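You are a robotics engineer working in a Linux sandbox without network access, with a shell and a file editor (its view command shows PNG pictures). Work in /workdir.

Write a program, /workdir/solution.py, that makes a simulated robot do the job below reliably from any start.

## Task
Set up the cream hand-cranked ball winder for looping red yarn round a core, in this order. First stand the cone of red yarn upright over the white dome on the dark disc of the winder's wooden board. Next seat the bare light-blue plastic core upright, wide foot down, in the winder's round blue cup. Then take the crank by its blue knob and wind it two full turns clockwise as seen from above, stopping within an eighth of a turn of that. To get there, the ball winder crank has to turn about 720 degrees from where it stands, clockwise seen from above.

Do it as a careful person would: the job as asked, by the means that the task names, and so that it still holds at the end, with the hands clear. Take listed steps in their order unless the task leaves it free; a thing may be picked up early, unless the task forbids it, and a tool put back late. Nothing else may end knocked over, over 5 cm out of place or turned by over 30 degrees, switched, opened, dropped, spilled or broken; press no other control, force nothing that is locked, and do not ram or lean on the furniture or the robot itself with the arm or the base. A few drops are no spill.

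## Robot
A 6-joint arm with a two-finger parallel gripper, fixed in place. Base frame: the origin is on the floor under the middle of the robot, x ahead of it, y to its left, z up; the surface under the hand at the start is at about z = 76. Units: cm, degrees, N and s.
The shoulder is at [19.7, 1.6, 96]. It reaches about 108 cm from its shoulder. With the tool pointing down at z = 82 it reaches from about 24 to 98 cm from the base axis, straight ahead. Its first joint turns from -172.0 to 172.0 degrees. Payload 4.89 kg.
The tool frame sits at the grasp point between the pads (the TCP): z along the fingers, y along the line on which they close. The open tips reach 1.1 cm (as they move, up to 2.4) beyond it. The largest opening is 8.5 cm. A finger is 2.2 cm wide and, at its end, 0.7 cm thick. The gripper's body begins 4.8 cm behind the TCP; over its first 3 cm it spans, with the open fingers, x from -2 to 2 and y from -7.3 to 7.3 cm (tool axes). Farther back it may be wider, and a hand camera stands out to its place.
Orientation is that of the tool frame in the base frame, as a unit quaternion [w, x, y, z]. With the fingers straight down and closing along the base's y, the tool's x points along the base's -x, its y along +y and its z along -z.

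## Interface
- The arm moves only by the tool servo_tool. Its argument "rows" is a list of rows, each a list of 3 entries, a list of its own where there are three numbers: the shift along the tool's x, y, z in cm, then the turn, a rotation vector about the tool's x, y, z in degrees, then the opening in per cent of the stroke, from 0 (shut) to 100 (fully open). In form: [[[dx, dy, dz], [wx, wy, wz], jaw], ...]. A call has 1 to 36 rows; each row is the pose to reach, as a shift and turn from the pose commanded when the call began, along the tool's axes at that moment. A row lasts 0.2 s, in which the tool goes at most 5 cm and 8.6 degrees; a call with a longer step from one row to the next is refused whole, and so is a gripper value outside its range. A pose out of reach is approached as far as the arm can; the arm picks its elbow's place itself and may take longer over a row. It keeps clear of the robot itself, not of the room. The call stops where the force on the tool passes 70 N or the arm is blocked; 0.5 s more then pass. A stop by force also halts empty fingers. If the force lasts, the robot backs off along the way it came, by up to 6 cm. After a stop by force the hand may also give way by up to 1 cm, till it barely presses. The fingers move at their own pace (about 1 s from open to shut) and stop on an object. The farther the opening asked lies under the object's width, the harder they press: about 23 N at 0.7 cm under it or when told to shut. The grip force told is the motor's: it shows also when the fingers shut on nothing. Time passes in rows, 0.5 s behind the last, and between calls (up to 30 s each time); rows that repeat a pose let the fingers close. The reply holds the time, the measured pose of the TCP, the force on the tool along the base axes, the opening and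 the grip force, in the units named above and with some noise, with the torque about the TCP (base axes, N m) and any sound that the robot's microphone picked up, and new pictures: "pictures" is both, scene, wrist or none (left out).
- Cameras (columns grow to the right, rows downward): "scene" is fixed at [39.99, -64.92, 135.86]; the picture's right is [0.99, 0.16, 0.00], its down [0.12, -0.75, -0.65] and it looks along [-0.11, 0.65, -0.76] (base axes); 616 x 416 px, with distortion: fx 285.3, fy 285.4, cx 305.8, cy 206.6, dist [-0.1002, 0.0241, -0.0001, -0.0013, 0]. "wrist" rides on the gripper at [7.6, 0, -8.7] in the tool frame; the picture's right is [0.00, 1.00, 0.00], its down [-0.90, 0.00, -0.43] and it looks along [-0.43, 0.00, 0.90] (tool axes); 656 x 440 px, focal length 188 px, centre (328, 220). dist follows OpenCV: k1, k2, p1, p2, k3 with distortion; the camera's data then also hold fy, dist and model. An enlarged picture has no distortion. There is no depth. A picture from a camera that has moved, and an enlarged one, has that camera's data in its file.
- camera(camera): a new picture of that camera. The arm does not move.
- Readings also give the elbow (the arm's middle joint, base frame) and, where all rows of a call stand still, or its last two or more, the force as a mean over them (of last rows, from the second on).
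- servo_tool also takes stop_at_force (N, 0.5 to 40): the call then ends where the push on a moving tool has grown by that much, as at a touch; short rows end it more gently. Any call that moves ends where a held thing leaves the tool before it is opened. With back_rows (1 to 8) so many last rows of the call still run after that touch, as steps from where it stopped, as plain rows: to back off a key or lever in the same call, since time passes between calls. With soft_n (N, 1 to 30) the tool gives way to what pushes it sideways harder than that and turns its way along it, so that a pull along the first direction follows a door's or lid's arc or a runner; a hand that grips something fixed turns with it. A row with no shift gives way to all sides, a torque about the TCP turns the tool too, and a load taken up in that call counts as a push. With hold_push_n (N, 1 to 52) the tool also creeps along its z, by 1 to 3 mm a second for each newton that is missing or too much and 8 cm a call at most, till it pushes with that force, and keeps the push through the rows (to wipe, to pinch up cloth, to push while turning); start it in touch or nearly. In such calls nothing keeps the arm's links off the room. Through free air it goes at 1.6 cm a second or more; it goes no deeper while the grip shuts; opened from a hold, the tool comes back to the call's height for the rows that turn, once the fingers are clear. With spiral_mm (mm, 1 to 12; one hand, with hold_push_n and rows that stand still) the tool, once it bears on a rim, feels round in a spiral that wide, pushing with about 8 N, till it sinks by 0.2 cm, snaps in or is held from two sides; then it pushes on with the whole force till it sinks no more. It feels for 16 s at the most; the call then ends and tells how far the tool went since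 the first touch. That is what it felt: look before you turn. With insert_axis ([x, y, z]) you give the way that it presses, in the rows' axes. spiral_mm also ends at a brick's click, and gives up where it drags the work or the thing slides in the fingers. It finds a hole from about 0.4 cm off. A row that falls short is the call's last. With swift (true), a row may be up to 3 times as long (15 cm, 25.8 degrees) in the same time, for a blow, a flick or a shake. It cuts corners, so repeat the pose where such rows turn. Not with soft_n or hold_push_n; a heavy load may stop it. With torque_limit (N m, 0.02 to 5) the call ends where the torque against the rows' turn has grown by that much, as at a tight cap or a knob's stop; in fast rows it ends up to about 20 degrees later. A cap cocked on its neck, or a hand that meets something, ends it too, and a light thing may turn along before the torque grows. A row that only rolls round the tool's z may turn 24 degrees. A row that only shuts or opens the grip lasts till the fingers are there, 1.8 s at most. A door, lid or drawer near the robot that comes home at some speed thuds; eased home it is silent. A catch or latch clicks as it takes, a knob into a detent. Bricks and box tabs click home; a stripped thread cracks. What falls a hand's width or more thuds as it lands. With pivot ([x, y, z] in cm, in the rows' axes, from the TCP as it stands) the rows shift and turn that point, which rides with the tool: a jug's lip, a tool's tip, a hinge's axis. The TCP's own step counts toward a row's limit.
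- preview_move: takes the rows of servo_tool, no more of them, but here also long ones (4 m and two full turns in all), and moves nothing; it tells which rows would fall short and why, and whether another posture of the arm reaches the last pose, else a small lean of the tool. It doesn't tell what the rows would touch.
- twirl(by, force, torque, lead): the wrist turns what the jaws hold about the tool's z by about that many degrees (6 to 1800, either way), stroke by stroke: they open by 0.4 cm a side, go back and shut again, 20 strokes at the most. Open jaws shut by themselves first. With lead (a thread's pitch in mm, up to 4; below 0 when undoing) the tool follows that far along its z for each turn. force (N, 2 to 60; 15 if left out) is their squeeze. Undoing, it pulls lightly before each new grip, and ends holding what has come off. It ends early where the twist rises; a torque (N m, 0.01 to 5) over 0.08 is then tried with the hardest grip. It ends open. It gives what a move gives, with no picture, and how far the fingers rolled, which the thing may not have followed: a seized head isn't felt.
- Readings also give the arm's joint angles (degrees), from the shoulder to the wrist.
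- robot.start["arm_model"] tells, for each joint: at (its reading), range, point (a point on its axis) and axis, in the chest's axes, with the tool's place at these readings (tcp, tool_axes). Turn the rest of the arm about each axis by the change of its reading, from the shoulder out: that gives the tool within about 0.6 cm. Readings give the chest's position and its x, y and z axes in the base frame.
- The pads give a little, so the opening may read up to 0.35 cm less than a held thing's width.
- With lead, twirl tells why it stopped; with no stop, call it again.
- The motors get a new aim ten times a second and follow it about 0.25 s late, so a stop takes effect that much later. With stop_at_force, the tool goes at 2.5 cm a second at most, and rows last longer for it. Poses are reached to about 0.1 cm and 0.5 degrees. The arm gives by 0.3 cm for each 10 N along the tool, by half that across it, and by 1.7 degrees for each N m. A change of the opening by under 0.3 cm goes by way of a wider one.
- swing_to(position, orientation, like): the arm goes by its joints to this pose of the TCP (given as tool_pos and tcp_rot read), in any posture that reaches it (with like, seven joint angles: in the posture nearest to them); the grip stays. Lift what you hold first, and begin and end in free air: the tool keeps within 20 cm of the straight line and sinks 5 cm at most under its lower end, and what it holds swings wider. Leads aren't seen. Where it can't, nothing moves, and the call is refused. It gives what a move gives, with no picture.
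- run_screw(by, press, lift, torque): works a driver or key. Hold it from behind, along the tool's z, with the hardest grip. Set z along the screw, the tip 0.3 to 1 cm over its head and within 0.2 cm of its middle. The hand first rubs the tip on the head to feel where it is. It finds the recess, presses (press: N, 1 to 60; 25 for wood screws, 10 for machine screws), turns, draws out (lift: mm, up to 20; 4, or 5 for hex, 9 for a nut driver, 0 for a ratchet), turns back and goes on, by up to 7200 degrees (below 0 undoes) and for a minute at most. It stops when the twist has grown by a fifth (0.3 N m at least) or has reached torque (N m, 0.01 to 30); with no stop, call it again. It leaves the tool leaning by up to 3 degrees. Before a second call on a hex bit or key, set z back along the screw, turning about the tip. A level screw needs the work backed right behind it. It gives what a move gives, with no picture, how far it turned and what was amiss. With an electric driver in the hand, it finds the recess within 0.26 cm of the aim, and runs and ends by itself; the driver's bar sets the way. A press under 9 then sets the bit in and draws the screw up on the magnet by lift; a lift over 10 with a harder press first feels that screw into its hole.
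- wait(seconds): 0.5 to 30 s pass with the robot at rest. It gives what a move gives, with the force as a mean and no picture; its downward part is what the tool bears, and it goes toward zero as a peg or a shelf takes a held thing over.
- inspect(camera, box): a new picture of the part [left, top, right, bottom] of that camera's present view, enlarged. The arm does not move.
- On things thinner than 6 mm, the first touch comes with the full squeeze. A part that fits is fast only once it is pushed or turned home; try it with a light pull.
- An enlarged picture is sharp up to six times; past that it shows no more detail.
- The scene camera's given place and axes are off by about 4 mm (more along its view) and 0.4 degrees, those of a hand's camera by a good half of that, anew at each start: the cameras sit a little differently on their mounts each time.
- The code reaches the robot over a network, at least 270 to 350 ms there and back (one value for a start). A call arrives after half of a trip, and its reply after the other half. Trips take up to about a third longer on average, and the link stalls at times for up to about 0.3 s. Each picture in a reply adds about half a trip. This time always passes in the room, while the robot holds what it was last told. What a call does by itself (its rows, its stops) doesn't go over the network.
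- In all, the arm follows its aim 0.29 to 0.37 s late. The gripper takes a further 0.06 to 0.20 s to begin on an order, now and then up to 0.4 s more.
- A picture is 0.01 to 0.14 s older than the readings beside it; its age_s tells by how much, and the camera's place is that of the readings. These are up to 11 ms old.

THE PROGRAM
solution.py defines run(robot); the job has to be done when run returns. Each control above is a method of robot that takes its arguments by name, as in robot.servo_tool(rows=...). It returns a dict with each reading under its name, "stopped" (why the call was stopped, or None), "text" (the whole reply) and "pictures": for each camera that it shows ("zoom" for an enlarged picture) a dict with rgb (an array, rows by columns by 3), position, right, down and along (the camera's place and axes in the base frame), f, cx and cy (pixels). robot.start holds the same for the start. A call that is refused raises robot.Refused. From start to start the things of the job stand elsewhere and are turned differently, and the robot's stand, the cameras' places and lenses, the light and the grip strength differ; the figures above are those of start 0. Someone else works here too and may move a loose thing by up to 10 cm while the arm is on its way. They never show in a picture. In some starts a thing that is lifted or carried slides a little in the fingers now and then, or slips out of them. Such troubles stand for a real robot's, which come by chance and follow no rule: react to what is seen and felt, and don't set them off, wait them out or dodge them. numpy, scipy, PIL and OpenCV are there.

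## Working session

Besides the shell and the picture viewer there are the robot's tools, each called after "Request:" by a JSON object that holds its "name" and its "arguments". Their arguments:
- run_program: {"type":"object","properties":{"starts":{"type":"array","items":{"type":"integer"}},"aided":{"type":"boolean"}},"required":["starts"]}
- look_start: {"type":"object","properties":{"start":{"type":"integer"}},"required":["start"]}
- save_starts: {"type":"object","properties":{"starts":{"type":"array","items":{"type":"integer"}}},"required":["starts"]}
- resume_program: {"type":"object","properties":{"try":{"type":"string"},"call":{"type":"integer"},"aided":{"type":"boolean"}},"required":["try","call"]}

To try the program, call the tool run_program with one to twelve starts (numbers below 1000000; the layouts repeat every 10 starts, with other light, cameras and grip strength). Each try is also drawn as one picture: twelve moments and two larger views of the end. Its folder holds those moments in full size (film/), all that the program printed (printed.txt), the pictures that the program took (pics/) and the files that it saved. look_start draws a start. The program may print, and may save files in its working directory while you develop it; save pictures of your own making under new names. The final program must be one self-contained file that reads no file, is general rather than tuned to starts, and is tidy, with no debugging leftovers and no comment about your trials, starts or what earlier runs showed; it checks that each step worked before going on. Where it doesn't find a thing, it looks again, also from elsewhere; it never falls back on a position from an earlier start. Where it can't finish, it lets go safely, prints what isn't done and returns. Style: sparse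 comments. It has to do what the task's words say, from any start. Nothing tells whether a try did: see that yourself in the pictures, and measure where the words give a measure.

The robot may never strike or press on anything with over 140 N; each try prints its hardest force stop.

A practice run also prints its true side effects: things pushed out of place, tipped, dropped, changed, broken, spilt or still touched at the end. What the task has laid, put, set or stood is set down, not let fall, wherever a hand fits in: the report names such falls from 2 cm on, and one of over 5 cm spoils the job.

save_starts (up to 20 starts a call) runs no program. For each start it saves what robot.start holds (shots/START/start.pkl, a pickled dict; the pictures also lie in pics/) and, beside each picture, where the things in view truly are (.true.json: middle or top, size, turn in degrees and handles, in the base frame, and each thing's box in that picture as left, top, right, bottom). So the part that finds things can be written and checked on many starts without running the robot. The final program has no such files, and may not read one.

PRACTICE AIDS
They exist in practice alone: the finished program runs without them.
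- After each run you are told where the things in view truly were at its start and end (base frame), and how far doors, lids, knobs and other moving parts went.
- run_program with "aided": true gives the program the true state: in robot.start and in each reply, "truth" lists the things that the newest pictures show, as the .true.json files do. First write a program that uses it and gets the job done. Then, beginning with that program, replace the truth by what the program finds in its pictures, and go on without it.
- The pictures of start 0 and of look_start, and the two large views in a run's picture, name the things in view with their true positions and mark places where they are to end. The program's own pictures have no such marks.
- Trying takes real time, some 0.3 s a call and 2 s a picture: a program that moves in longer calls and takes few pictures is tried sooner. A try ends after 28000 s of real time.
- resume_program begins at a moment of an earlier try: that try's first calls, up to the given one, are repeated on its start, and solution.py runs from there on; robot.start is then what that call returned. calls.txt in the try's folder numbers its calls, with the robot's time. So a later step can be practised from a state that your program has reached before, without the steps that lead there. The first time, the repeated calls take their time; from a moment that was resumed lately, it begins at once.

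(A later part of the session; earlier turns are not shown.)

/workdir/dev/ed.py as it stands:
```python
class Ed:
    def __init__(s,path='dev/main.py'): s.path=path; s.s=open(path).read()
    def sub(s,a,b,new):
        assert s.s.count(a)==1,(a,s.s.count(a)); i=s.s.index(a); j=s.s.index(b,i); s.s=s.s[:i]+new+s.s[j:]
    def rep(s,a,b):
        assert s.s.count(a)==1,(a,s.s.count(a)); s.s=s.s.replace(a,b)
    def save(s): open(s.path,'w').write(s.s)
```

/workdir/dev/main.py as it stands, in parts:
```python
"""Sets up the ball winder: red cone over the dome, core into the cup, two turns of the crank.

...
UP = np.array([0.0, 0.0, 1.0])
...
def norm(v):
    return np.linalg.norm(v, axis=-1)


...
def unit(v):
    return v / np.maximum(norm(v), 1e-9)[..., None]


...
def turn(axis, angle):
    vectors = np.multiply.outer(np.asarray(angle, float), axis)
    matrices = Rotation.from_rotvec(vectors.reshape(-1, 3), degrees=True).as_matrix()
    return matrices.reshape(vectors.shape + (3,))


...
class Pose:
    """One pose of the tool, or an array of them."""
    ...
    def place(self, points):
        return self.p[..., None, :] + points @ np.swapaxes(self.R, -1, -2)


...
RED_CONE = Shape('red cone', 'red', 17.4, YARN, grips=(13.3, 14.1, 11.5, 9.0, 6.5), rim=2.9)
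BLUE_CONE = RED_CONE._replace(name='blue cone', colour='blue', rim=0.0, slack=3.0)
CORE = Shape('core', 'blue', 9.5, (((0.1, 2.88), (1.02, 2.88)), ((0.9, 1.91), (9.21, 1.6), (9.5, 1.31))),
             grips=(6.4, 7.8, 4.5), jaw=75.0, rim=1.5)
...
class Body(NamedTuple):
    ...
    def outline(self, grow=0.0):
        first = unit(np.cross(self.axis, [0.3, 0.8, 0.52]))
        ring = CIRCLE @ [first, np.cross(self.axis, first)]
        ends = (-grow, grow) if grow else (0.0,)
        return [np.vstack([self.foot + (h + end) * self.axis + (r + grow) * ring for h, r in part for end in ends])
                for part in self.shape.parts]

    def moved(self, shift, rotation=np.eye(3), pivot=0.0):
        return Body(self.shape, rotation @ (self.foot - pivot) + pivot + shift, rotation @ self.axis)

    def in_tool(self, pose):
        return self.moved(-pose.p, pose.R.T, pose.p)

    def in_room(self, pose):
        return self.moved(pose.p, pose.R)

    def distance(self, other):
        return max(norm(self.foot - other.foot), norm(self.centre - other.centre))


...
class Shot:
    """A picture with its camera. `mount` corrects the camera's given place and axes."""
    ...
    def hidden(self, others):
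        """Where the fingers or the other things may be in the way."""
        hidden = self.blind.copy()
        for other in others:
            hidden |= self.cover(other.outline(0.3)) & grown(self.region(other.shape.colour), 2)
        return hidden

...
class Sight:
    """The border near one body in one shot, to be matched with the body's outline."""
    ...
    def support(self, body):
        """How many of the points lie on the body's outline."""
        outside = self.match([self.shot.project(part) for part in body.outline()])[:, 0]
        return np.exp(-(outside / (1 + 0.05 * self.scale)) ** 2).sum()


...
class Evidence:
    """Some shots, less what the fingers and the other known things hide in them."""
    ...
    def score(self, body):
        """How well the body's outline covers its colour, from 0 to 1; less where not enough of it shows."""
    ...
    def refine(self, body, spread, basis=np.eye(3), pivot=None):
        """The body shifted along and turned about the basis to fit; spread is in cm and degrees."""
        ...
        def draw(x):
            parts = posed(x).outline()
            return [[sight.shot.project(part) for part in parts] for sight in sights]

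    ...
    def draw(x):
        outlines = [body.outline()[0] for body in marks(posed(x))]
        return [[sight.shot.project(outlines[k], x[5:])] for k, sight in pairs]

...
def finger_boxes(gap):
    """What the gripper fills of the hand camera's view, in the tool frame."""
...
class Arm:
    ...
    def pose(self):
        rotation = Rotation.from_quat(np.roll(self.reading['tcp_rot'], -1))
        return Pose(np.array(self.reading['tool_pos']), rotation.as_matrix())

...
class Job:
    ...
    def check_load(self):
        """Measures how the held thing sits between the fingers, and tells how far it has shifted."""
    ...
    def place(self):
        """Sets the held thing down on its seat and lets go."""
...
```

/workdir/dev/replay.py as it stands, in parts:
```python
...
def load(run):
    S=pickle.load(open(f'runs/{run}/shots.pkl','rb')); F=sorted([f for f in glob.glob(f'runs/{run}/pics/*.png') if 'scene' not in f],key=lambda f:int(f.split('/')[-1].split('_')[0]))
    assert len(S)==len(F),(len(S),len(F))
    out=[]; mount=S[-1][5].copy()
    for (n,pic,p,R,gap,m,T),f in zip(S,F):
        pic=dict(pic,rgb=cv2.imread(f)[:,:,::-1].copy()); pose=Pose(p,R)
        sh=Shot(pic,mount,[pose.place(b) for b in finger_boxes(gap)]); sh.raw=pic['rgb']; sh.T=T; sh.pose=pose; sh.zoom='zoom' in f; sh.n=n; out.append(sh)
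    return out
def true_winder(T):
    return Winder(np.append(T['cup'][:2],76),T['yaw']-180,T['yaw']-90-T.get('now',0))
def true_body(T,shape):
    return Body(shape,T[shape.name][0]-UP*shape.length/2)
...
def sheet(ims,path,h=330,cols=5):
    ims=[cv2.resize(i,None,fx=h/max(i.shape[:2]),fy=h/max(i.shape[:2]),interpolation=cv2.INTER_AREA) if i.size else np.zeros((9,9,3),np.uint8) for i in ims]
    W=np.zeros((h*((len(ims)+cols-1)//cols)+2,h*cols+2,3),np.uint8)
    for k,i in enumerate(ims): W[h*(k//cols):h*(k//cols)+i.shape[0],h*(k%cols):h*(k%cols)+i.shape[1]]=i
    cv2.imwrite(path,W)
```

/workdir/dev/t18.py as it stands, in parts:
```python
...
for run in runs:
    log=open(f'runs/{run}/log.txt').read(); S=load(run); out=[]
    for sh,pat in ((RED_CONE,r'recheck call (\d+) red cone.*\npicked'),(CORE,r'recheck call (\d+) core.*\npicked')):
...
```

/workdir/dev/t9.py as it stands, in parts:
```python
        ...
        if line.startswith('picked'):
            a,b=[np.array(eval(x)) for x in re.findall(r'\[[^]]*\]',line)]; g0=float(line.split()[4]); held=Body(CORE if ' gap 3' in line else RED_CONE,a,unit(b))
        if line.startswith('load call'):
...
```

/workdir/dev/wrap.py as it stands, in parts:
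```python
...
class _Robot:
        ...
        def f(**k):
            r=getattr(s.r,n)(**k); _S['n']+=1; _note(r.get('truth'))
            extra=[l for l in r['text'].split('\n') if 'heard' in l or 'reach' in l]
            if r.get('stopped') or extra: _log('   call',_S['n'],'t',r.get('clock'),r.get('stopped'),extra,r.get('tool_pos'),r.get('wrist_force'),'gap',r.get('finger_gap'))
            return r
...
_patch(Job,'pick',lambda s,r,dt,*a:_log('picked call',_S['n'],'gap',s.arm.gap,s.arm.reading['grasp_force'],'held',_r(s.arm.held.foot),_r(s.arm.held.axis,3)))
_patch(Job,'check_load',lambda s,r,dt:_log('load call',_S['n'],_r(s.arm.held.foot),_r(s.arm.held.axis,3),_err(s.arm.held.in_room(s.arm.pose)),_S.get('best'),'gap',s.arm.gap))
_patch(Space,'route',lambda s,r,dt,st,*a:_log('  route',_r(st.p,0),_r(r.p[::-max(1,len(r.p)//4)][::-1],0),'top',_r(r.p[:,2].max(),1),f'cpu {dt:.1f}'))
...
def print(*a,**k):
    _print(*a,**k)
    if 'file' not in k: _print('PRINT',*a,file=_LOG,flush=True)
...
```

View /tmp/a.png

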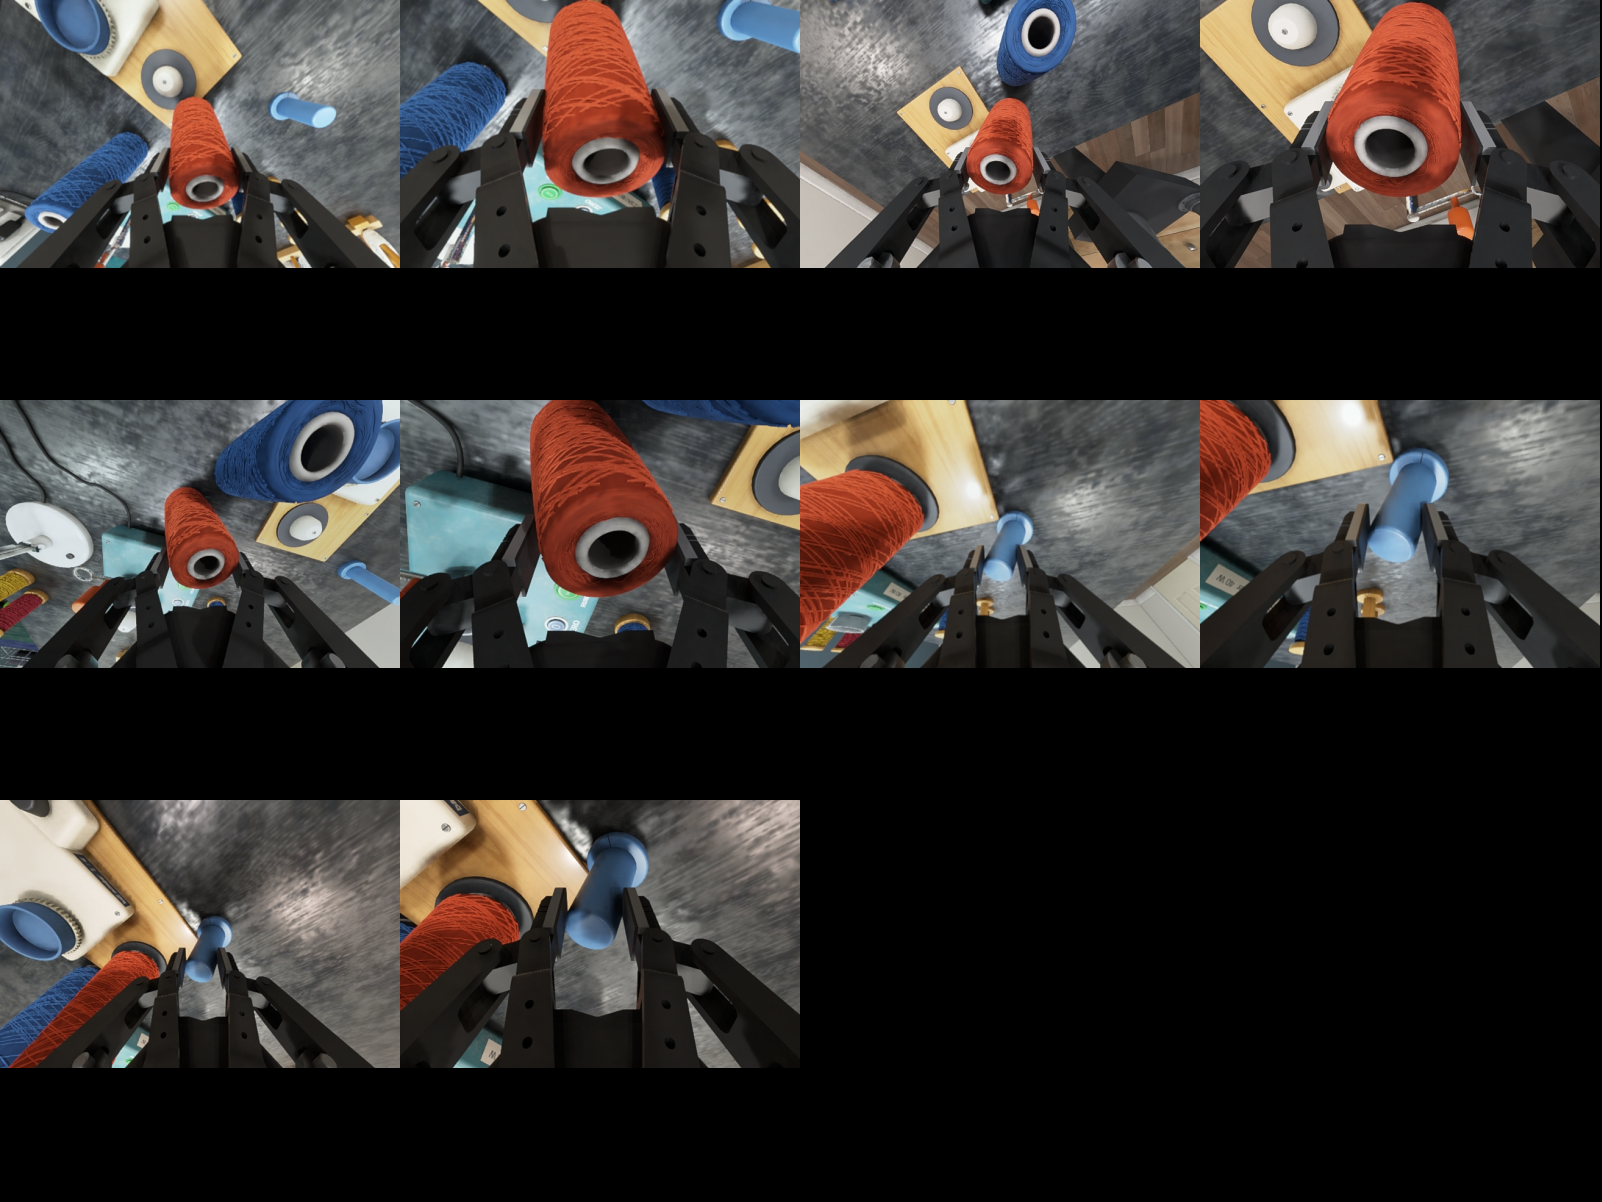

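```bash
cd /workdir; cat > dev/t20.py <<'E'
# builds the set of load checks
import sys,re,os; sys.path.insert(0,'dev')
from replay import *
out=[]
for d in sorted(glob.glob('runs/*/shots.pkl')):
    run=d.split('/')[1]
    try:
        S=pickle.load(open(d,'rb')); F=sorted([f for f in glob.glob(f'runs/{run}/pics/*.png') if 'scene' not in f],key=lambda f:int(f.split('/')[-1].split('_')[0]))
        assert len(S)==len(F)
        held=None
        for line in open(f'runs/{run}/log.txt'):
            if line.startswith('picked'):
                a,b=[np.array(eval(x)) for x in re.findall(r'\[[^]]*\]',line)]; g0=float(line.split()[4]); held=('core' if ' gap 3' in line else 'red cone',a,unit(b))
            if line.startswith('load call'):
                n=int(line.split()[2]); k=[i for i,s in enumerate(S) if s[0]==n][-1]; w=k if 'zoom' not in F[k] else k-1
                gap=float(line.split()[-1])
                out.append(dict(run=run,n=n,wide=(S[w],F[w]),zoom=(S[k],F[k]),mount=S[-1][5],T=S[k][6],last=S[-1][6],held=held,g0=g0,gap=gap))
                a,b=[np.array(eval(x)) for x in re.findall(r'\[[^]]*\]',line)[:2]]
                if abs(a[0]-held[1][0])<1 and gap>g0-0.2: held=(held[0],a,unit(b)); g0=gap
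    except Exception as e: print(run,'skip',repr(e)[:60])
pickle.dump(out,open('/tmp/loads.pkl','wb')); print(len(out))
E
python dev/t20.py
cat > dev/t21.py <<'E'
import sys,re,os,time; sys.path.insert(0,'dev')
from replay import *
import main
D=pickle.load(open('/tmp/loads.pkl','rb'))
def shot(e,mount):
    (n,pic,p,R,gap,m,T),f=e; pic=dict(pic,rgb=cv2.imread(f)[:,:,::-1].copy()); pose=Pose(p,R)
    sh=Shot(pic,mount,[pose.place(b) for b in finger_boxes(gap)]); sh.raw=pic['rgb']; sh.pose=pose; return sh
class A:
    take=Arm.take
    def look(s): return s.wide
    def close_up(s,w,p): return s.sh
class J:
    def others(s,shape): return s.o
def one(d,show=False):
    shape=CORE if d['held'][0]=='core' else RED_CONE; W=true_winder(d['last'])
    j=J(); j.arm=A(); j.arm.sh=shot(d['zoom'],d['mount']); j.arm.wide=shot(d['wide'],d['mount']); j.arm.pose=pose=j.arm.sh.pose
    j.o=[b for b in [W.cup,W.knob,true_body(d['T'],RED_CONE),true_body(d['last'],BLUE_CONE)] if b.shape!=shape]
    j.arm.held=Body(shape,*d['held'][1:]); j.arm.held_gap=d['g0']; j.arm.gap=d['gap']; t0=time.time()
    try: Job.check_load(j); note=''
    except Failure as e: note=str(e)
    b=j.arm.held.in_room(pose); tc,tt=d['T'][shape.name]; e=(b.centre-tc)@pose.R
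    sc=Evidence([j.arm.sh],j.o).score(b)
    r=dict(run=d['run'],n=d['n'],name=shape.name,e=e,dt=b.tilt-tt,sc=sc,t=time.time()-t0,cross=np.degrees(np.arcsin(j.arm.held.axis[1])),grip=-j.arm.held.foot@j.arm.held.axis,note=note)
    if show: r['im']=draw(j.arm.sh,[b],shape.colour,k=1)
    return r
if __name__=='__main__':
    from multiprocessing import Pool
    R=Pool(2).map(one,D); pickle.dump(R,open('/tmp/loads_out.pkl','wb'))
    for name in ('red cone','core'):
        E=np.array([np.r_[r['e'],r['dt'],r['cross'],r['t'],r['sc']] for r in R if r['name']==name]); print(name,len(E),'median',np.round(np.median(E,0),2),'p50abs',np.round(np.median(abs(E),0),2),'p90',np.round(np.percentile(abs(E),90,0),2))
    for k,r in enumerate(R):
        if norm(r['e'][:2])>0.4 or abs(r['e'][2])>0.7 or abs(r['dt'])>5 or r['sc']<0.75 or r['note']: print(k,r['run'],r['n'],r['name'],np.round(r['e'],2),'dt %.0f sc %.2f cross %.0f grip %.1f'%(r['dt'],r['sc'],r['cross'],r['grip']),r['note'])
E
OMP_NUM_THREADS=1 python dev/t21.py
```

```text
010_start0 skip AssertionError()
358
red cone 206 median [ 0.04  0.   -0.05  0.26  0.    0.55  0.91] p50abs [0.11 0.04 0.18 1.07 0.   0.55 0.91] p90 [1.32 0.64 0.59 7.79 0.   0.81 0.99]
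core 152 median [ 0.06 -0.   -0.09  0.44  0.    0.72  0.97] p50abs [0.11 0.03 0.13 1.2  0.   0.72 0.97] p90 [0.27 0.06 0.29 5.41 0.   1.14 0.99]
56 011_start28 45 red cone [0.48 0.05 0.11] dt -2 sc 0.97 cross 0 grip 14.9 
90 012_start35 53 red cone [-1.45 -0.84  0.27] dt -15 sc 0.90 cross -0 grip 18.8 
91 012_start35 59 red cone [-1.3  -0.77  0.07] dt -4 sc 0.88 cross -0 grip 18.8 
103 012_start37 51 red cone [-3.58 -9.95 -0.  ] dt 92 sc 0.97 cross 0 grip 14.5 
104 012_start37 54 red cone [  3.1    2.76 -13.05] dt 0 sc 0.96 cross 0 grip 14.4 
107 012_start37 86 core [-0.23  0.52 -0.14] dt -4 sc 0.79 cross 0 grip 10.1 
108 012_start37 128 core [-0.14  0.31 -0.18] dt -5 sc 0.86 cross 0 grip 10.3 
128 014_start35 72 core [0.94 0.03 0.06] dt 15 sc 0.94 cross 0 grip 6.4 
136 014_start38 96 red cone [ 0.4  -0.38  0.51] dt 9 sc 0.78 cross -0 grip 12.0 
143 014_start38 207 core [-0.26 -0.02  0.17] dt -7 sc 0.97 cross -0 grip 7.1 
144 014_start38 210 core [-0.13  0.01  0.  ] dt -7 sc 0.97 cross -0 grip 7.0 
146 014_start38 319 red cone [ 0.04 -0.21 -0.02] dt -6 sc 0.94 cross 0 grip 6.8 
156 015_start17 30 red cone [-2.38  1.49 -0.03] dt 7 sc 0.90 cross 0 grip 18.3 
157 015_start17 62 red cone [ 3.56 24.94  4.08] dt -2 sc 0.66 cross 0 grip 6.4 
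158 015_start17 84 red cone [ 8.24 15.38  5.4 ] dt -2 sc 0.99 cross -0 grip 14.4 
159 015_start17 87 red cone [-17.24  35.89  -0.07] dt -89 sc 0.96 cross -0 grip 14.6 
160 015_start17 90 red cone [-16.62  35.96  -2.22] dt -94 sc 0.95 cross -0 grip 14.7 
165 015_start17 189 red cone [ 0.75  0.12 -1.12] dt 1 sc 0.00 cross 0 grip 14.0 
166 015_start17 192 red cone [ 3.48  0.11 -0.73] dt 4 sc 0.00 cross -0 grip 16.3 
167 015_start17 225 red cone [0.06 0.05 0.13] dt 0 sc 0.00 cross -0 grip 13.6 
168 015_start17 228 red cone [ 0.16  0.06 -0.03] dt -0 sc 0.00 cross 0 grip 13.5 
169 015_start17 234 red cone [0.26 0.16 0.66] dt 0 sc 0.00 cross 0 grip 14.3 
170 015_start17 272 red cone [-0.19 -0.09  0.02] dt 0 sc 0.00 cross -0 grip 13.4 
171 015_start17 275 red cone [-0.04 -0.03  0.36] dt -2 sc 0.00 cross 0 grip 13.7 
172 015_start17 281 red cone [-0.33 -0.2   1.65] dt -2 sc 0.00 cross -0 grip 15.2 
173 015_start17 295 red cone [-0.67 -0.12  0.46] dt -2 sc 0.00 cross -0 grip 14.1 
174 015_start17 332 red cone [ 0.01  0.01 -0.02] dt -1 sc 0.00 cross -0 grip 13.6 
175 015_start17 335 red cone [-1.47 -0.57  0.82] dt -7 sc 0.00 cross 0 grip 16.6 
176 015_start17 338 red cone [-1.63 -0.57  0.84] dt -6 sc 0.00 cross -0 grip 16.5 
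177 015_start17 372 red cone [ 0.17 -0.07 -0.02] dt 0 sc 0.00 cross 0 grip 13.4 
178 015_start17 375 red cone [ 0.02 -0.06  0.47] dt -2 sc 0.00 cross -0 grip 13.8 
179 015_start17 381 red cone [-4.12  0.37  3.82] dt -23 sc 0.00 cross -0 grip 18.9 
180 015_start17 384 red cone [-1.32  0.11  2.9 ] dt 19 sc 0.00 cross -0 grip 18.2 
181 015_start17 387 red cone [-2.12  0.11  3.23] dt 19 sc 0.00 cross 0 grip 18.6 
182 015_start17 421 red cone [ 0.06  0.04 -0.06] dt 0 sc 0.00 cross -0 grip 13.4 
183 015_start17 424 red cone [0.18 0.03 0.18] dt -0 sc 0.00 cross -0 grip 13.6 
184 015_start17 430 red cone [0.21 0.08 1.59] dt 0 sc 0.00 cross 0 grip 15.2 
204 015_start38 89 core [ 0.26  0.03 -0.04] dt 6 sc 0.93 cross -0 grip 6.5 
207 015_start39 49 red cone [ 1.08  0.03 -0.01] dt -2 sc 0.99 cross 0 grip 15.3 
208 015_start39 53 red cone [0.88 0.01 0.07] dt -2 sc 0.97 cross 0 grip 15.1 
218 015_start6 104 core [-0.28 -0.01  0.87] dt -2 sc 0.91 cross -0 grip 7.6 
219 015_start6 107 core [-0.28  0.01  0.83] dt -4 sc 0.92 cross -0 grip 7.6 
229 016_start17 51 red cone [-3.83  8.32  1.79] dt 97 sc 0.96 cross -0 grip 13.2 
230 016_start17 73 red cone [ -9.09 -15.04  -5.93] dt 93 sc 0.98 cross 0 grip 14.4 
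231 016_start17 76 red cone [-18.56   4.14   9.67] dt 2 sc 0.98 cross -0 grip 14.4 
247 016_start21 90 core [-0.22 -0.25 -0.03] dt -6 sc 0.88 cross -0 grip 10.1 
248 016_start21 93 core [-0.17 -0.24 -0.01] dt -5 sc 0.88 cross -0 grip 10.1 
258 016_start25 53 red cone [0.45 0.01 0.08] dt 4 sc 0.99 cross -0 grip 14.8 
259 016_start25 56 red cone [ 0.6  -0.03  0.02] dt -4 sc 0.99 cross -0 grip 14.9 
263 016_start25 144 core [ 0.1   0.04 -0.39] dt 6 sc 0.98 cross 0 grip 6.1 
273 016_start36 82 core [ 0.39  0.02 -0.1 ] dt 5 sc 0.97 cross 0 grip 6.3 
279 017_start25 29 red cone [-0.81  0.62 -0.16] dt 1 sc 0.91 cross 0 grip 17.4 
282 017_start25 77 core [ 1.03 -0.03 -0.02] dt 15 sc 0.93 cross 0 grip 6.4 
284 017_start25 118 core [0.17 0.03 0.4 ] dt 7 sc 0.98 cross 0 grip 4.4 
285 017_start25 140 core [ 0.15 -0.04  0.19] dt 5 sc 0.98 cross 0 grip 4.2 
290 017_start26 31 red cone [-1.41  1.09 -0.12] dt -2 sc 0.89 cross 0 grip 15.2 
291 017_start26 34 red cone [-1.32  1.09 -0.15] dt -18 sc 0.90 cross 0 grip 15.3 
292 017_start26 43 red cone [-0.82  0.59 -0.11] dt -8 sc 0.91 cross 0 grip 15.8 
293 017_start26 46 red cone [-0.83  0.57 -0.15] dt -9 sc 0.91 cross 0 grip 15.8 
294 017_start26 82 red cone [-0.92  0.57 -0.12] dt -9 sc 0.92 cross 0 grip 15.8 
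303 017_start27 40 red cone [-1.26  0.54 -0.23] dt -1 sc 0.92 cross 0 grip 15.5 
304 017_start27 43 red cone [-1.21  0.54 -0.14] dt -13 sc 0.92 cross 0 grip 15.5 
305 017_start27 84 red cone [-0.98  0.47 -0.19] dt -12 sc 0.92 cross 0 grip 15.5 
309 017_start27 174 core [ 1.11 -1.05 -3.4 ] dt -19 sc 0.45 cross -0 grip 6.3 
312 017_start28 50 red cone [-1.24 -0.81 -0.3 ] dt 3 sc 0.90 cross -0 grip 15.7 
313 017_start28 53 red cone [-1.28 -0.78 -0.35] dt -14 sc 0.91 cross -0 grip 15.7 
314 017_start28 61 red cone [-1.26 -0.83 -0.29] dt -14 sc 0.91 cross -0 grip 15.7 
315 017_start28 98 red cone [-1.19 -0.66 -0.27] dt -10 sc 0.91 cross -0 grip 15.7 
322 017_start28 215 core [-0.64 -0.28 -0.36] dt 13 sc 0.88 cross -0 grip 9.6 
323 017_start28 218 core [ 0.17 -0.3  -0.59] dt 10 sc 0.90 cross -0 grip 9.9 
324 017_start28 221 core [ 0.5  -0.34 -1.28] dt 10 sc 0.88 cross -0 grip 9.3 
336 017_start31 42 red cone [ 0.76 -0.2  -0.04] dt 8 sc 0.88 cross -0 grip 17.5 
338 017_start31 73 core [ 0.79 -0.98 -3.17] dt -17 sc 0.46 cross -0 grip 6.5 
342 017_start32 30 red cone [0.13 0.01 0.77] dt -1 sc 0.83 cross 0 grip 14.2 
345 017_start32 90 core [ 0.8  -0.01 -0.15] dt 9 sc 0.98 cross -0 grip 6.2 
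350 017_start34 39 red cone [-1.81 -2.11 -0.32] dt 8 sc 0.86 cross -0 grip 17.7 
351 017_start34 42 red cone [ 2.2  -2.24 -1.01] dt 8 sc 0.56 cross -0 grip 15.6 
352 017_start34 45 red cone [ 1.8  -2.25 -1.24] dt 14 sc 0.56 cross 0 grip 15.4 
```

```bash
cd /workdir; python - <<'E'
import pickle
D=pickle.load(open('/tmp/loads.pkl','rb'))
D=[d for k,d in enumerate(D) if d['run']!='015_start17' and k not in (103,104,229,230,231)]
pickle.dump(D,open('/tmp/loads.pkl','wb')); print(len(D))
E
cat > dev/t22.py <<'E'
import sys; sys.path.insert(0,'dev')
from t21 import *
ims=[]
for a in sys.argv[1:]:
    run,n=a.split(':'); d=[d for d in D if d['run']==run and d['n']==int(n)][0]; r=one(d,True); ims.append(r['im']); print(a,np.round(r['e'],2),round(r['dt']),round(r['sc'],2),round(r['cross']))
sheet(ims,'/tmp/a.png',h=330,cols=4)
E
python dev/t22.py 014_start35:72 017_start25:77 017_start32:90 015_start39:49 017_start34:39 017_start34:42 017_start28:215 017_start28:221; grep -E 'INJECT|^load|PRINT|release|parked|picked|^hold|^setting' runs/017_start34/log.txt | sed -E 's/\[0\.[0-9, .]+\] gap/gap/' | cut -c1-200 | head -20
```

```text
323
014_start35:72 [0.94 0.03 0.06] 15 0.94 0
017_start25:77 [ 1.03 -0.03 -0.02] 15 0.93 0
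017_start32:90 [ 0.8  -0.01 -0.15] 9 0.98 0
015_start39:49 [ 1.08  0.03 -0.01] -2 0.99 0
017_start34:39 [-1.81 -2.11 -0.32] 8 0.86 0
017_start34:42 [ 2.2  -2.24 -1.01] 8 0.56 0
017_start28:215 [-0.64 -0.28 -0.36] 13 0.88 0
017_start28:221 [ 0.5  -0.34 -1.28] 10 0.88 0
hold [44.9, -44.2, 89.3] az=120 lean=0 cpu 0.1
picked call 25 gap 6.87 36.4 held [0.11, -0.0, 13.43] [-0.002, 0.0, -1.0]
load call 28 [0.01, -0.0, 13.72] [0.027, 0.0, -1.0] red cone c=[45.0, -44.0, 86.8] tilt=1.5 ERR=[-0.14, 0.16, -0.3] truetilt=0 gap 6.87
setting [66.3, -29.4, 91.5] az=150 lean=2
load call 31 [0.08, -0.0, 13.28] [0.012, 0.0, -1.0] red cone c=[57.0, -34.5, 88.8] tilt=0.7 ERR=[-0.09, 0.05, 0.17] truetilt=2 gap 6.84
setting [66.2, -29.3, 91.1] az=165 lean=1
INJECT red cone carry 2 row 11 of 12 foot [65.0, -29.6, 82.6]
setting [66.2, -29.3, 91.1] az=165 lean=1
load call 39 [-7.71, -0.0, 15.96] [0.465, -0.0, -0.885] red cone c=[62.2, -34.5, 86.7] tilt=28.7 ERR=[0.25, -2.23, -0.27] truetilt=30 gap 6.42
setting [66.6, -29.1, 95.5] az=-165 lean=28
load call 42 [-10.12, 0.0, 14.66] [0.608, -0.0, -0.794] red cone c=[61.4, -35.8, 87.0] tilt=9.9 ERR=[2.02, -1.78, -0.56] truetilt=19 gap 6.42
setting [66.7, -28.8, 95.6] az=-150 lean=37
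load call 45 [-8.11, 0.0, 16.68] [0.442, -0.0, -0.897] red cone c=[59.2, -36.7, 88.6] tilt=10.9 ERR=[1.35, -1.82, -1.38] truetilt=22 gap 6.42
setting [66.1, -29.2, 96.3] az=-150 lean=26
PRINT Trying again: the red cone slipped out.
hold [33.0, -44.3, 79.4] az=95 lean=48 cpu 0.1
picked call 67 gap 6.52 38.4 held [10.03, -0.0, 9.94] [-0.71, 0.0, -0.704]
load call 70 [10.2, 0.0, 10.13] [-0.71, -0.0, -0.705] red cone c=[32.7, -39.8, 82.1] tilt=93.0 ERR=[-0.02, 0.2, 0.21] truetilt=94 gap 6.52
setting [66.0, -29.3, 92.2] az=135 lean=45
load call 74 [10.18, 0.0, 10.0] [-0.719, -0.0, -0.695] red cone c=[59.2, -35.0, 90.3] tilt=0.8 ERR=[-0.12, 0.07, -0.08] truetilt=2 gap 6.52
```

View /tmp/a.png

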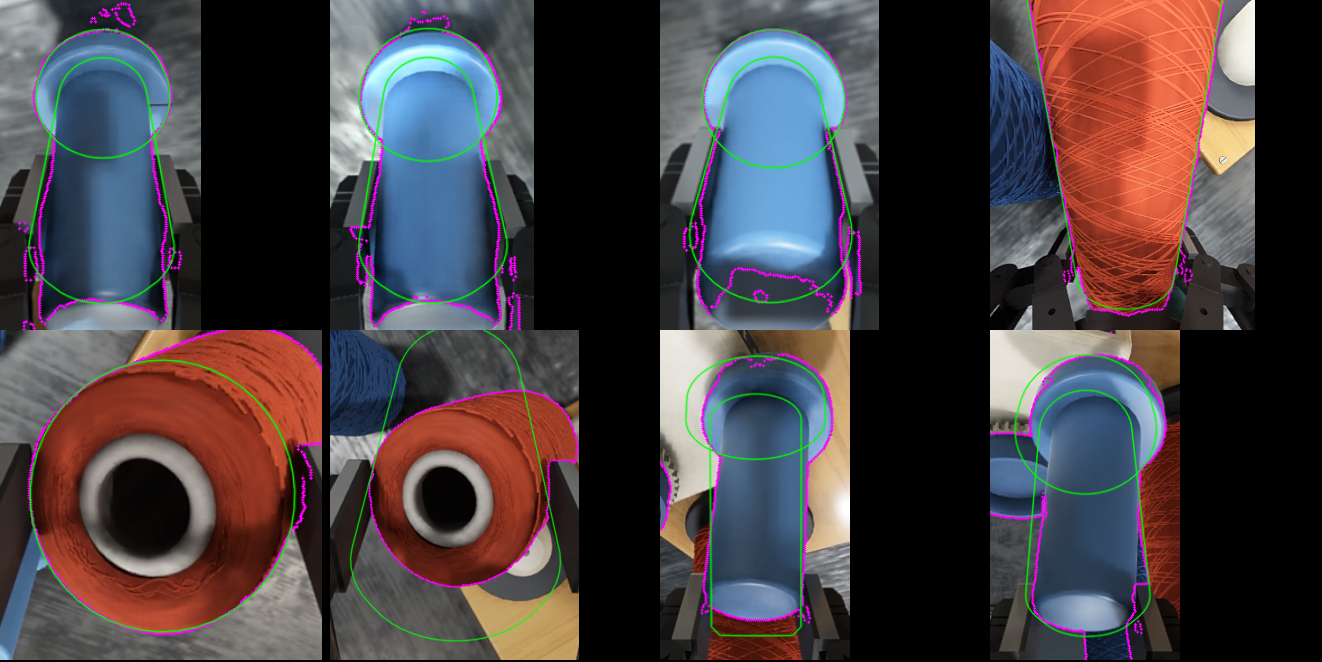

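```bash
cd /workdir; cp dev/main.py dev/main_v3.py; python - <<'E'
import sys; sys.path.insert(0,'dev')
from ed import Ed
e=Ed()
e.sub('def fit_load(','# ---------------------------------------------------------------- moving','''import os
P_=[float(x) for x in os.environ.get('PP','3 0.1 0.2').split()]
def fit_load(shot, pose, expected, others, swings, slides, sways=(0,)):
    """The thing in the fingers, which may have slid down, swung about the pads and swayed between them."""
    evidence, sight = Evidence([shot], others), Sight(shot, expected, shot.hidden(others))
    hanging = np.degrees(np.arctan2(np.cross(expected.axis, UP) @ pose.R[:, 1], expected.axis[2]))
    swings = *swings, *np.linspace(0, hanging, 1 + int(abs(hanging) / 10))[1:]
    across = unit(np.cross(expected.axis, pose.R[:, 1]))
    trials = [expected.moved(-slide * UP).moved(0, turn(pose.R[:, 1], swing) @ turn(across, sway), pose.p)
              for swing in swings for slide in slides for sway in sways]
    trials = [expected] + sorted(trials, key=evidence.score)[-9:]
    trials = [evidence.refine(body, (0.4, P_[2], 0.5, P_[0], 4, P_[0]), pose.R, pose.p) for body in trials]
    seen = max(trials, key=lambda body: sight.support(body) * evidence.score(body) ** 4 / (1 + P_[1] * body.distance(expected) + P_[1] * 10 * norm(body.axis - expected.axis)))
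    return seen if evidence.score(seen) > 0.7 else expected


''')
e.rep('''        body = fit_load(wide, pose, body, others, range(-30, 31, 10), {0, 0.2 * slide, -0.35 * slide, -0.7 * slide})
        body = fit_load(arm.close_up(wide, body.outline(1.5)), pose, body, others, (-8, 8), (0,))
        arm.take(body)
''','''        slides = {0, 0.2 * slide, -0.35 * slide, -0.7 * slide, max(3 - slide, 0)}
        body = fit_load(wide, pose, body, others, range(-30, 31, 10), slides, (-14, 0, 14))
        body = fit_load(arm.close_up(wide, body.outline(1.5)), pose, body, others, (-8, 8), (0,))
        arm.held, arm.held_gap = body.in_tool(pose), arm.gap
''')
e.save()
E
export OMP_NUM_THREADS=1; PP="3 0.0 0.2" python dev/t21.py
```

```text
red cone 175 median [ 0.07 -0.   -0.04  0.5   0.02  0.54  0.97] p50abs [0.1  0.06 0.2  0.9  0.38 0.54 0.97] p90 [0.35 0.12 0.55 3.5  4.05 0.78 1.  ]
core 148 median [ 0.06 -0.02 -0.07  0.5  -0.1   0.71  0.99] p50abs [0.1  0.07 0.1  1.05 0.35 0.71 0.99] p90 [0.27 0.15 0.25 5.58 2.43 1.03 0.99]
4 009_start1 26 red cone [0.37 0.05 3.14] dt 5 sc 0.88 cross -0 grip 17.0 
5 009_start1 30 red cone [0.38 0.07 3.07] dt 5 sc 0.87 cross -0 grip 16.9 
7 009_start1 60 core [-0.59  0.02 -0.1 ] dt 7 sc 0.99 cross 1 grip 7.0 
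9 009_start13 46 red cone [0.23 0.1  1.32] dt 4 sc 0.85 cross -0 grip 15.2 
10 009_start13 49 red cone [ 0.25 -0.02  1.26] dt 3 sc 0.84 cross -0 grip 15.2 
12 009_start13 91 core [-0.3   0.06  0.55] dt 6 sc 1.00 cross 1 grip 7.5 
15 009_start15 29 red cone [ 0.39 -0.03  2.94] dt 4 sc 0.87 cross 0 grip 16.9 
31 011_start22 28 red cone [ 0.39 -0.    3.09] dt 7 sc 0.87 cross -0 grip 16.9 
35 011_start23 29 red cone [0.32 0.06 3.16] dt 4 sc 0.88 cross 1 grip 17.0 
48 011_start26 28 red cone [0.31 0.13 3.13] dt 6 sc 0.87 cross -0 grip 16.9 
76 012_start33 45 red cone [0.39 0.02 3.07] dt 7 sc 0.87 cross -1 grip 17.0 
77 012_start33 48 red cone [0.36 0.06 3.13] dt 4 sc 0.88 cross -1 grip 17.1 
94 012_start36 48 red cone [0.79 0.04 0.34] dt 6 sc 0.86 cross -3 grip 16.1 
96 012_start36 78 red cone [ 0.1  -0.05  1.15] dt 4 sc 0.87 cross 0 grip 15.2 
119 014_start33 72 core [ 0.15 -0.21 -0.  ] dt 6 sc 0.94 cross -4 grip 6.3 
126 014_start35 72 core [0.93 0.15 0.05] dt 15 sc 0.94 cross 2 grip 6.3 
134 014_start38 96 red cone [2.84 0.33 0.04] dt 0 sc 0.99 cross -9 grip 14.6 
140 014_start38 204 core [ 1.15  0.02 -0.24] dt -33 sc 0.99 cross 1 grip 5.8 
141 014_start38 207 core [-0.12  0.16 -0.04] dt -6 sc 0.99 cross -2 grip 6.9 
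142 014_start38 210 core [-0.13  0.14  0.  ] dt -6 sc 0.99 cross -2 grip 7.0 
166 015_start31 96 core [-0.02 -0.32  0.18] dt 6 sc 0.94 cross -3 grip 6.6 
168 015_start38 25 red cone [0.23 0.05 2.91] dt 5 sc 0.87 cross 1 grip 16.4 
175 015_start39 49 red cone [0.9  0.13 0.01] dt -2 sc 0.99 cross 0 grip 15.1 
176 015_start39 53 red cone [ 0.83 -0.1   0.08] dt -2 sc 0.99 cross 0 grip 15.0 
190 016_start13 30 red cone [ 0.39 -0.14  2.48] dt 4 sc 0.86 cross -1 grip 15.9 
197 016_start17 100 core [ 0.47  0.19 -0.1 ] dt 10 sc 0.97 cross 3 grip 6.4 
201 016_start20 50 red cone [0.23 0.01 2.7 ] dt 5 sc 0.86 cross -0 grip 16.0 
223 016_start25 53 red cone [ 0.53 -0.01  0.09] dt 4 sc 0.99 cross -0 grip 14.8 
224 016_start25 56 red cone [ 0.58 -0.09  0.03] dt -4 sc 0.99 cross -0 grip 14.9 
228 016_start25 144 core [ 0.1  -0.08 -0.42] dt 7 sc 0.99 cross 1 grip 6.1 
237 016_start36 79 core [ 0.5  -0.43 -0.21] dt 9 sc 0.96 cross -7 grip 6.1 
238 016_start36 82 core [ 0.43  0.22 -0.11] dt 6 sc 0.99 cross 1 grip 6.3 
247 017_start25 77 core [ 1.04  0.16 -0.05] dt 15 sc 0.94 cross 1 grip 6.3 
249 017_start25 118 core [0.12 0.04 0.53] dt 8 sc 0.98 cross 1 grip 4.4 
250 017_start25 140 core [ 0.13 -0.08  0.23] dt 6 sc 0.99 cross 0 grip 4.2 
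251 017_start25 162 core [0.1  0.01 0.27] dt 6 sc 0.98 cross 0 grip 4.3 
262 017_start26 159 core [0.56 0.1  0.01] dt 9 sc 0.96 cross 2 grip 6.3 
307 017_start32 30 red cone [ 0.25 -0.04  2.61] dt 1 sc 0.86 cross 0 grip 16.0 
310 017_start32 90 core [ 0.45 -0.01 -0.26] dt 4 sc 0.99 cross -0 grip 6.2 
314 017_start34 31 red cone [ 0.47 -0.05  2.38] dt 3 sc 0.86 cross -1 grip 15.7 
317 017_start34 45 red cone [ 1.8  -2.26 -1.24] dt 14 sc 0.56 cross 0 grip 15.4 
318 017_start34 70 red cone [ 0.41 -0.03  0.09] dt -2 sc 0.97 cross -1 grip 14.5 
```

```bash
cd /workdir; export OMP_NUM_THREADS=1; for p in "3 0.08 0.2" "3 0.2 0.1"; do echo "== $p"; PP="$p" python dev/t21.py; done
```

```text
== 3 0.08 0.2
red cone 175 median [ 0.04 -0.   -0.12  0.3   0.03  0.53  0.98] p50abs [0.09 0.06 0.18 0.73 0.37 0.53 0.98] p90 [0.26 0.12 0.33 1.9  4.05 0.76 1.  ]
core 148 median [ 0.06 -0.01 -0.08  0.48 -0.11  0.68  0.98] p50abs [0.1  0.07 0.11 1.   0.35 0.68 0.98] p90 [0.2  0.14 0.23 3.79 2.25 0.99 0.99]
13 009_start13 95 core [ 0.49 -0.03 -0.55] dt -5 sc 1.00 cross -0 grip 6.8 
94 012_start36 48 red cone [0.79 0.04 0.34] dt 6 sc 0.86 cross -3 grip 16.1 
141 014_start38 207 core [-0.12  0.16 -0.04] dt -6 sc 0.99 cross -2 grip 6.9 
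142 014_start38 210 core [-0.13  0.14  0.  ] dt -6 sc 0.99 cross -2 grip 7.0 
143 014_start38 219 core [-0.64  0.08  0.66] dt -6 sc 0.99 cross 1 grip 7.8 
175 015_start39 49 red cone [0.62 0.14 0.05] dt -1 sc 0.99 cross 0 grip 14.9 
176 015_start39 53 red cone [ 0.59 -0.09  0.1 ] dt -2 sc 0.99 cross 0 grip 14.8 
197 016_start17 100 core [ 0.04  0.33 -0.12] dt 5 sc 0.96 cross 5 grip 6.3 
223 016_start25 53 red cone [ 0.43 -0.01  0.08] dt 3 sc 0.99 cross -0 grip 14.7 
224 016_start25 56 red cone [ 0.58 -0.09  0.03] dt -4 sc 0.99 cross -0 grip 14.9 
237 016_start36 79 core [ 0.45 -0.4  -0.16] dt 8 sc 0.96 cross -7 grip 6.2 
238 016_start36 82 core [ 0.43  0.22 -0.11] dt 6 sc 0.99 cross 1 grip 6.3 
249 017_start25 118 core [0.12 0.04 0.53] dt 8 sc 0.98 cross 1 grip 4.4 
250 017_start25 140 core [ 0.13 -0.08  0.23] dt 6 sc 0.99 cross 0 grip 4.2 
251 017_start25 162 core [0.1  0.01 0.27] dt 6 sc 0.98 cross 0 grip 4.3 
262 017_start26 159 core [0.56 0.1  0.01] dt 9 sc 0.96 cross 2 grip 6.3 
307 017_start32 30 red cone [ 0.25 -0.04  2.61] dt 1 sc 0.86 cross 0 grip 16.0 
310 017_start32 90 core [ 0.45 -0.01 -0.26] dt 4 sc 0.99 cross -0 grip 6.2 
317 017_start34 45 red cone [ 1.8  -2.26 -1.24] dt 14 sc 0.56 cross 0 grip 15.4 
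318 017_start34 70 red cone [ 0.41 -0.03  0.09] dt -2 sc 0.97 cross -1 grip 14.5 
== 3 0.2 0.1
red cone 175 median [ 0.04 -0.   -0.11  0.24  0.03  0.52  0.98] p50abs [0.08 0.06 0.18 0.72 0.36 0.52 0.98] p90 [0.27 0.12 0.32 1.77 4.02 0.73 1.  ]
core 148 median [ 0.04 -0.01 -0.07  0.35 -0.1   0.67  0.99] p50abs [0.1  0.06 0.1  0.76 0.33 0.67 0.99] p90 [0.2  0.13 0.21 2.86 2.   0.98 0.99]
13 009_start13 95 core [ 0.49 -0.03 -0.55] dt -5 sc 1.00 cross -0 grip 6.8 
94 012_start36 48 red cone [0.62 0.1  0.47] dt 5 sc 0.87 cross -3 grip 16.2 
141 014_start38 207 core [-0.12  0.16 -0.04] dt -6 sc 0.99 cross -2 grip 6.9 
142 014_start38 210 core [-0.13  0.14 -0.  ] dt -6 sc 0.99 cross -2 grip 7.0 
143 014_start38 219 core [-0.65  0.08  0.66] dt -6 sc 0.99 cross 1 grip 7.8 
175 015_start39 49 red cone [0.58 0.14 0.06] dt -1 sc 0.99 cross 0 grip 14.8 
176 015_start39 53 red cone [ 0.55 -0.09  0.1 ] dt -1 sc 0.99 cross 0 grip 14.7 
223 016_start25 53 red cone [ 0.43 -0.01  0.08] dt 3 sc 0.99 cross -0 grip 14.7 
224 016_start25 56 red cone [ 0.54 -0.09  0.03] dt -4 sc 0.99 cross -0 grip 14.8 
250 017_start25 140 core [ 0.13 -0.08  0.23] dt 6 sc 0.99 cross 0 grip 4.2 
307 017_start32 30 red cone [ 0.13 -0.04  0.82] dt -1 sc 0.83 cross 0 grip 14.3 
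317 017_start34 45 red cone [ 1.8  -2.26 -1.24] dt 14 sc 0.56 cross 0 grip 15.4 
```

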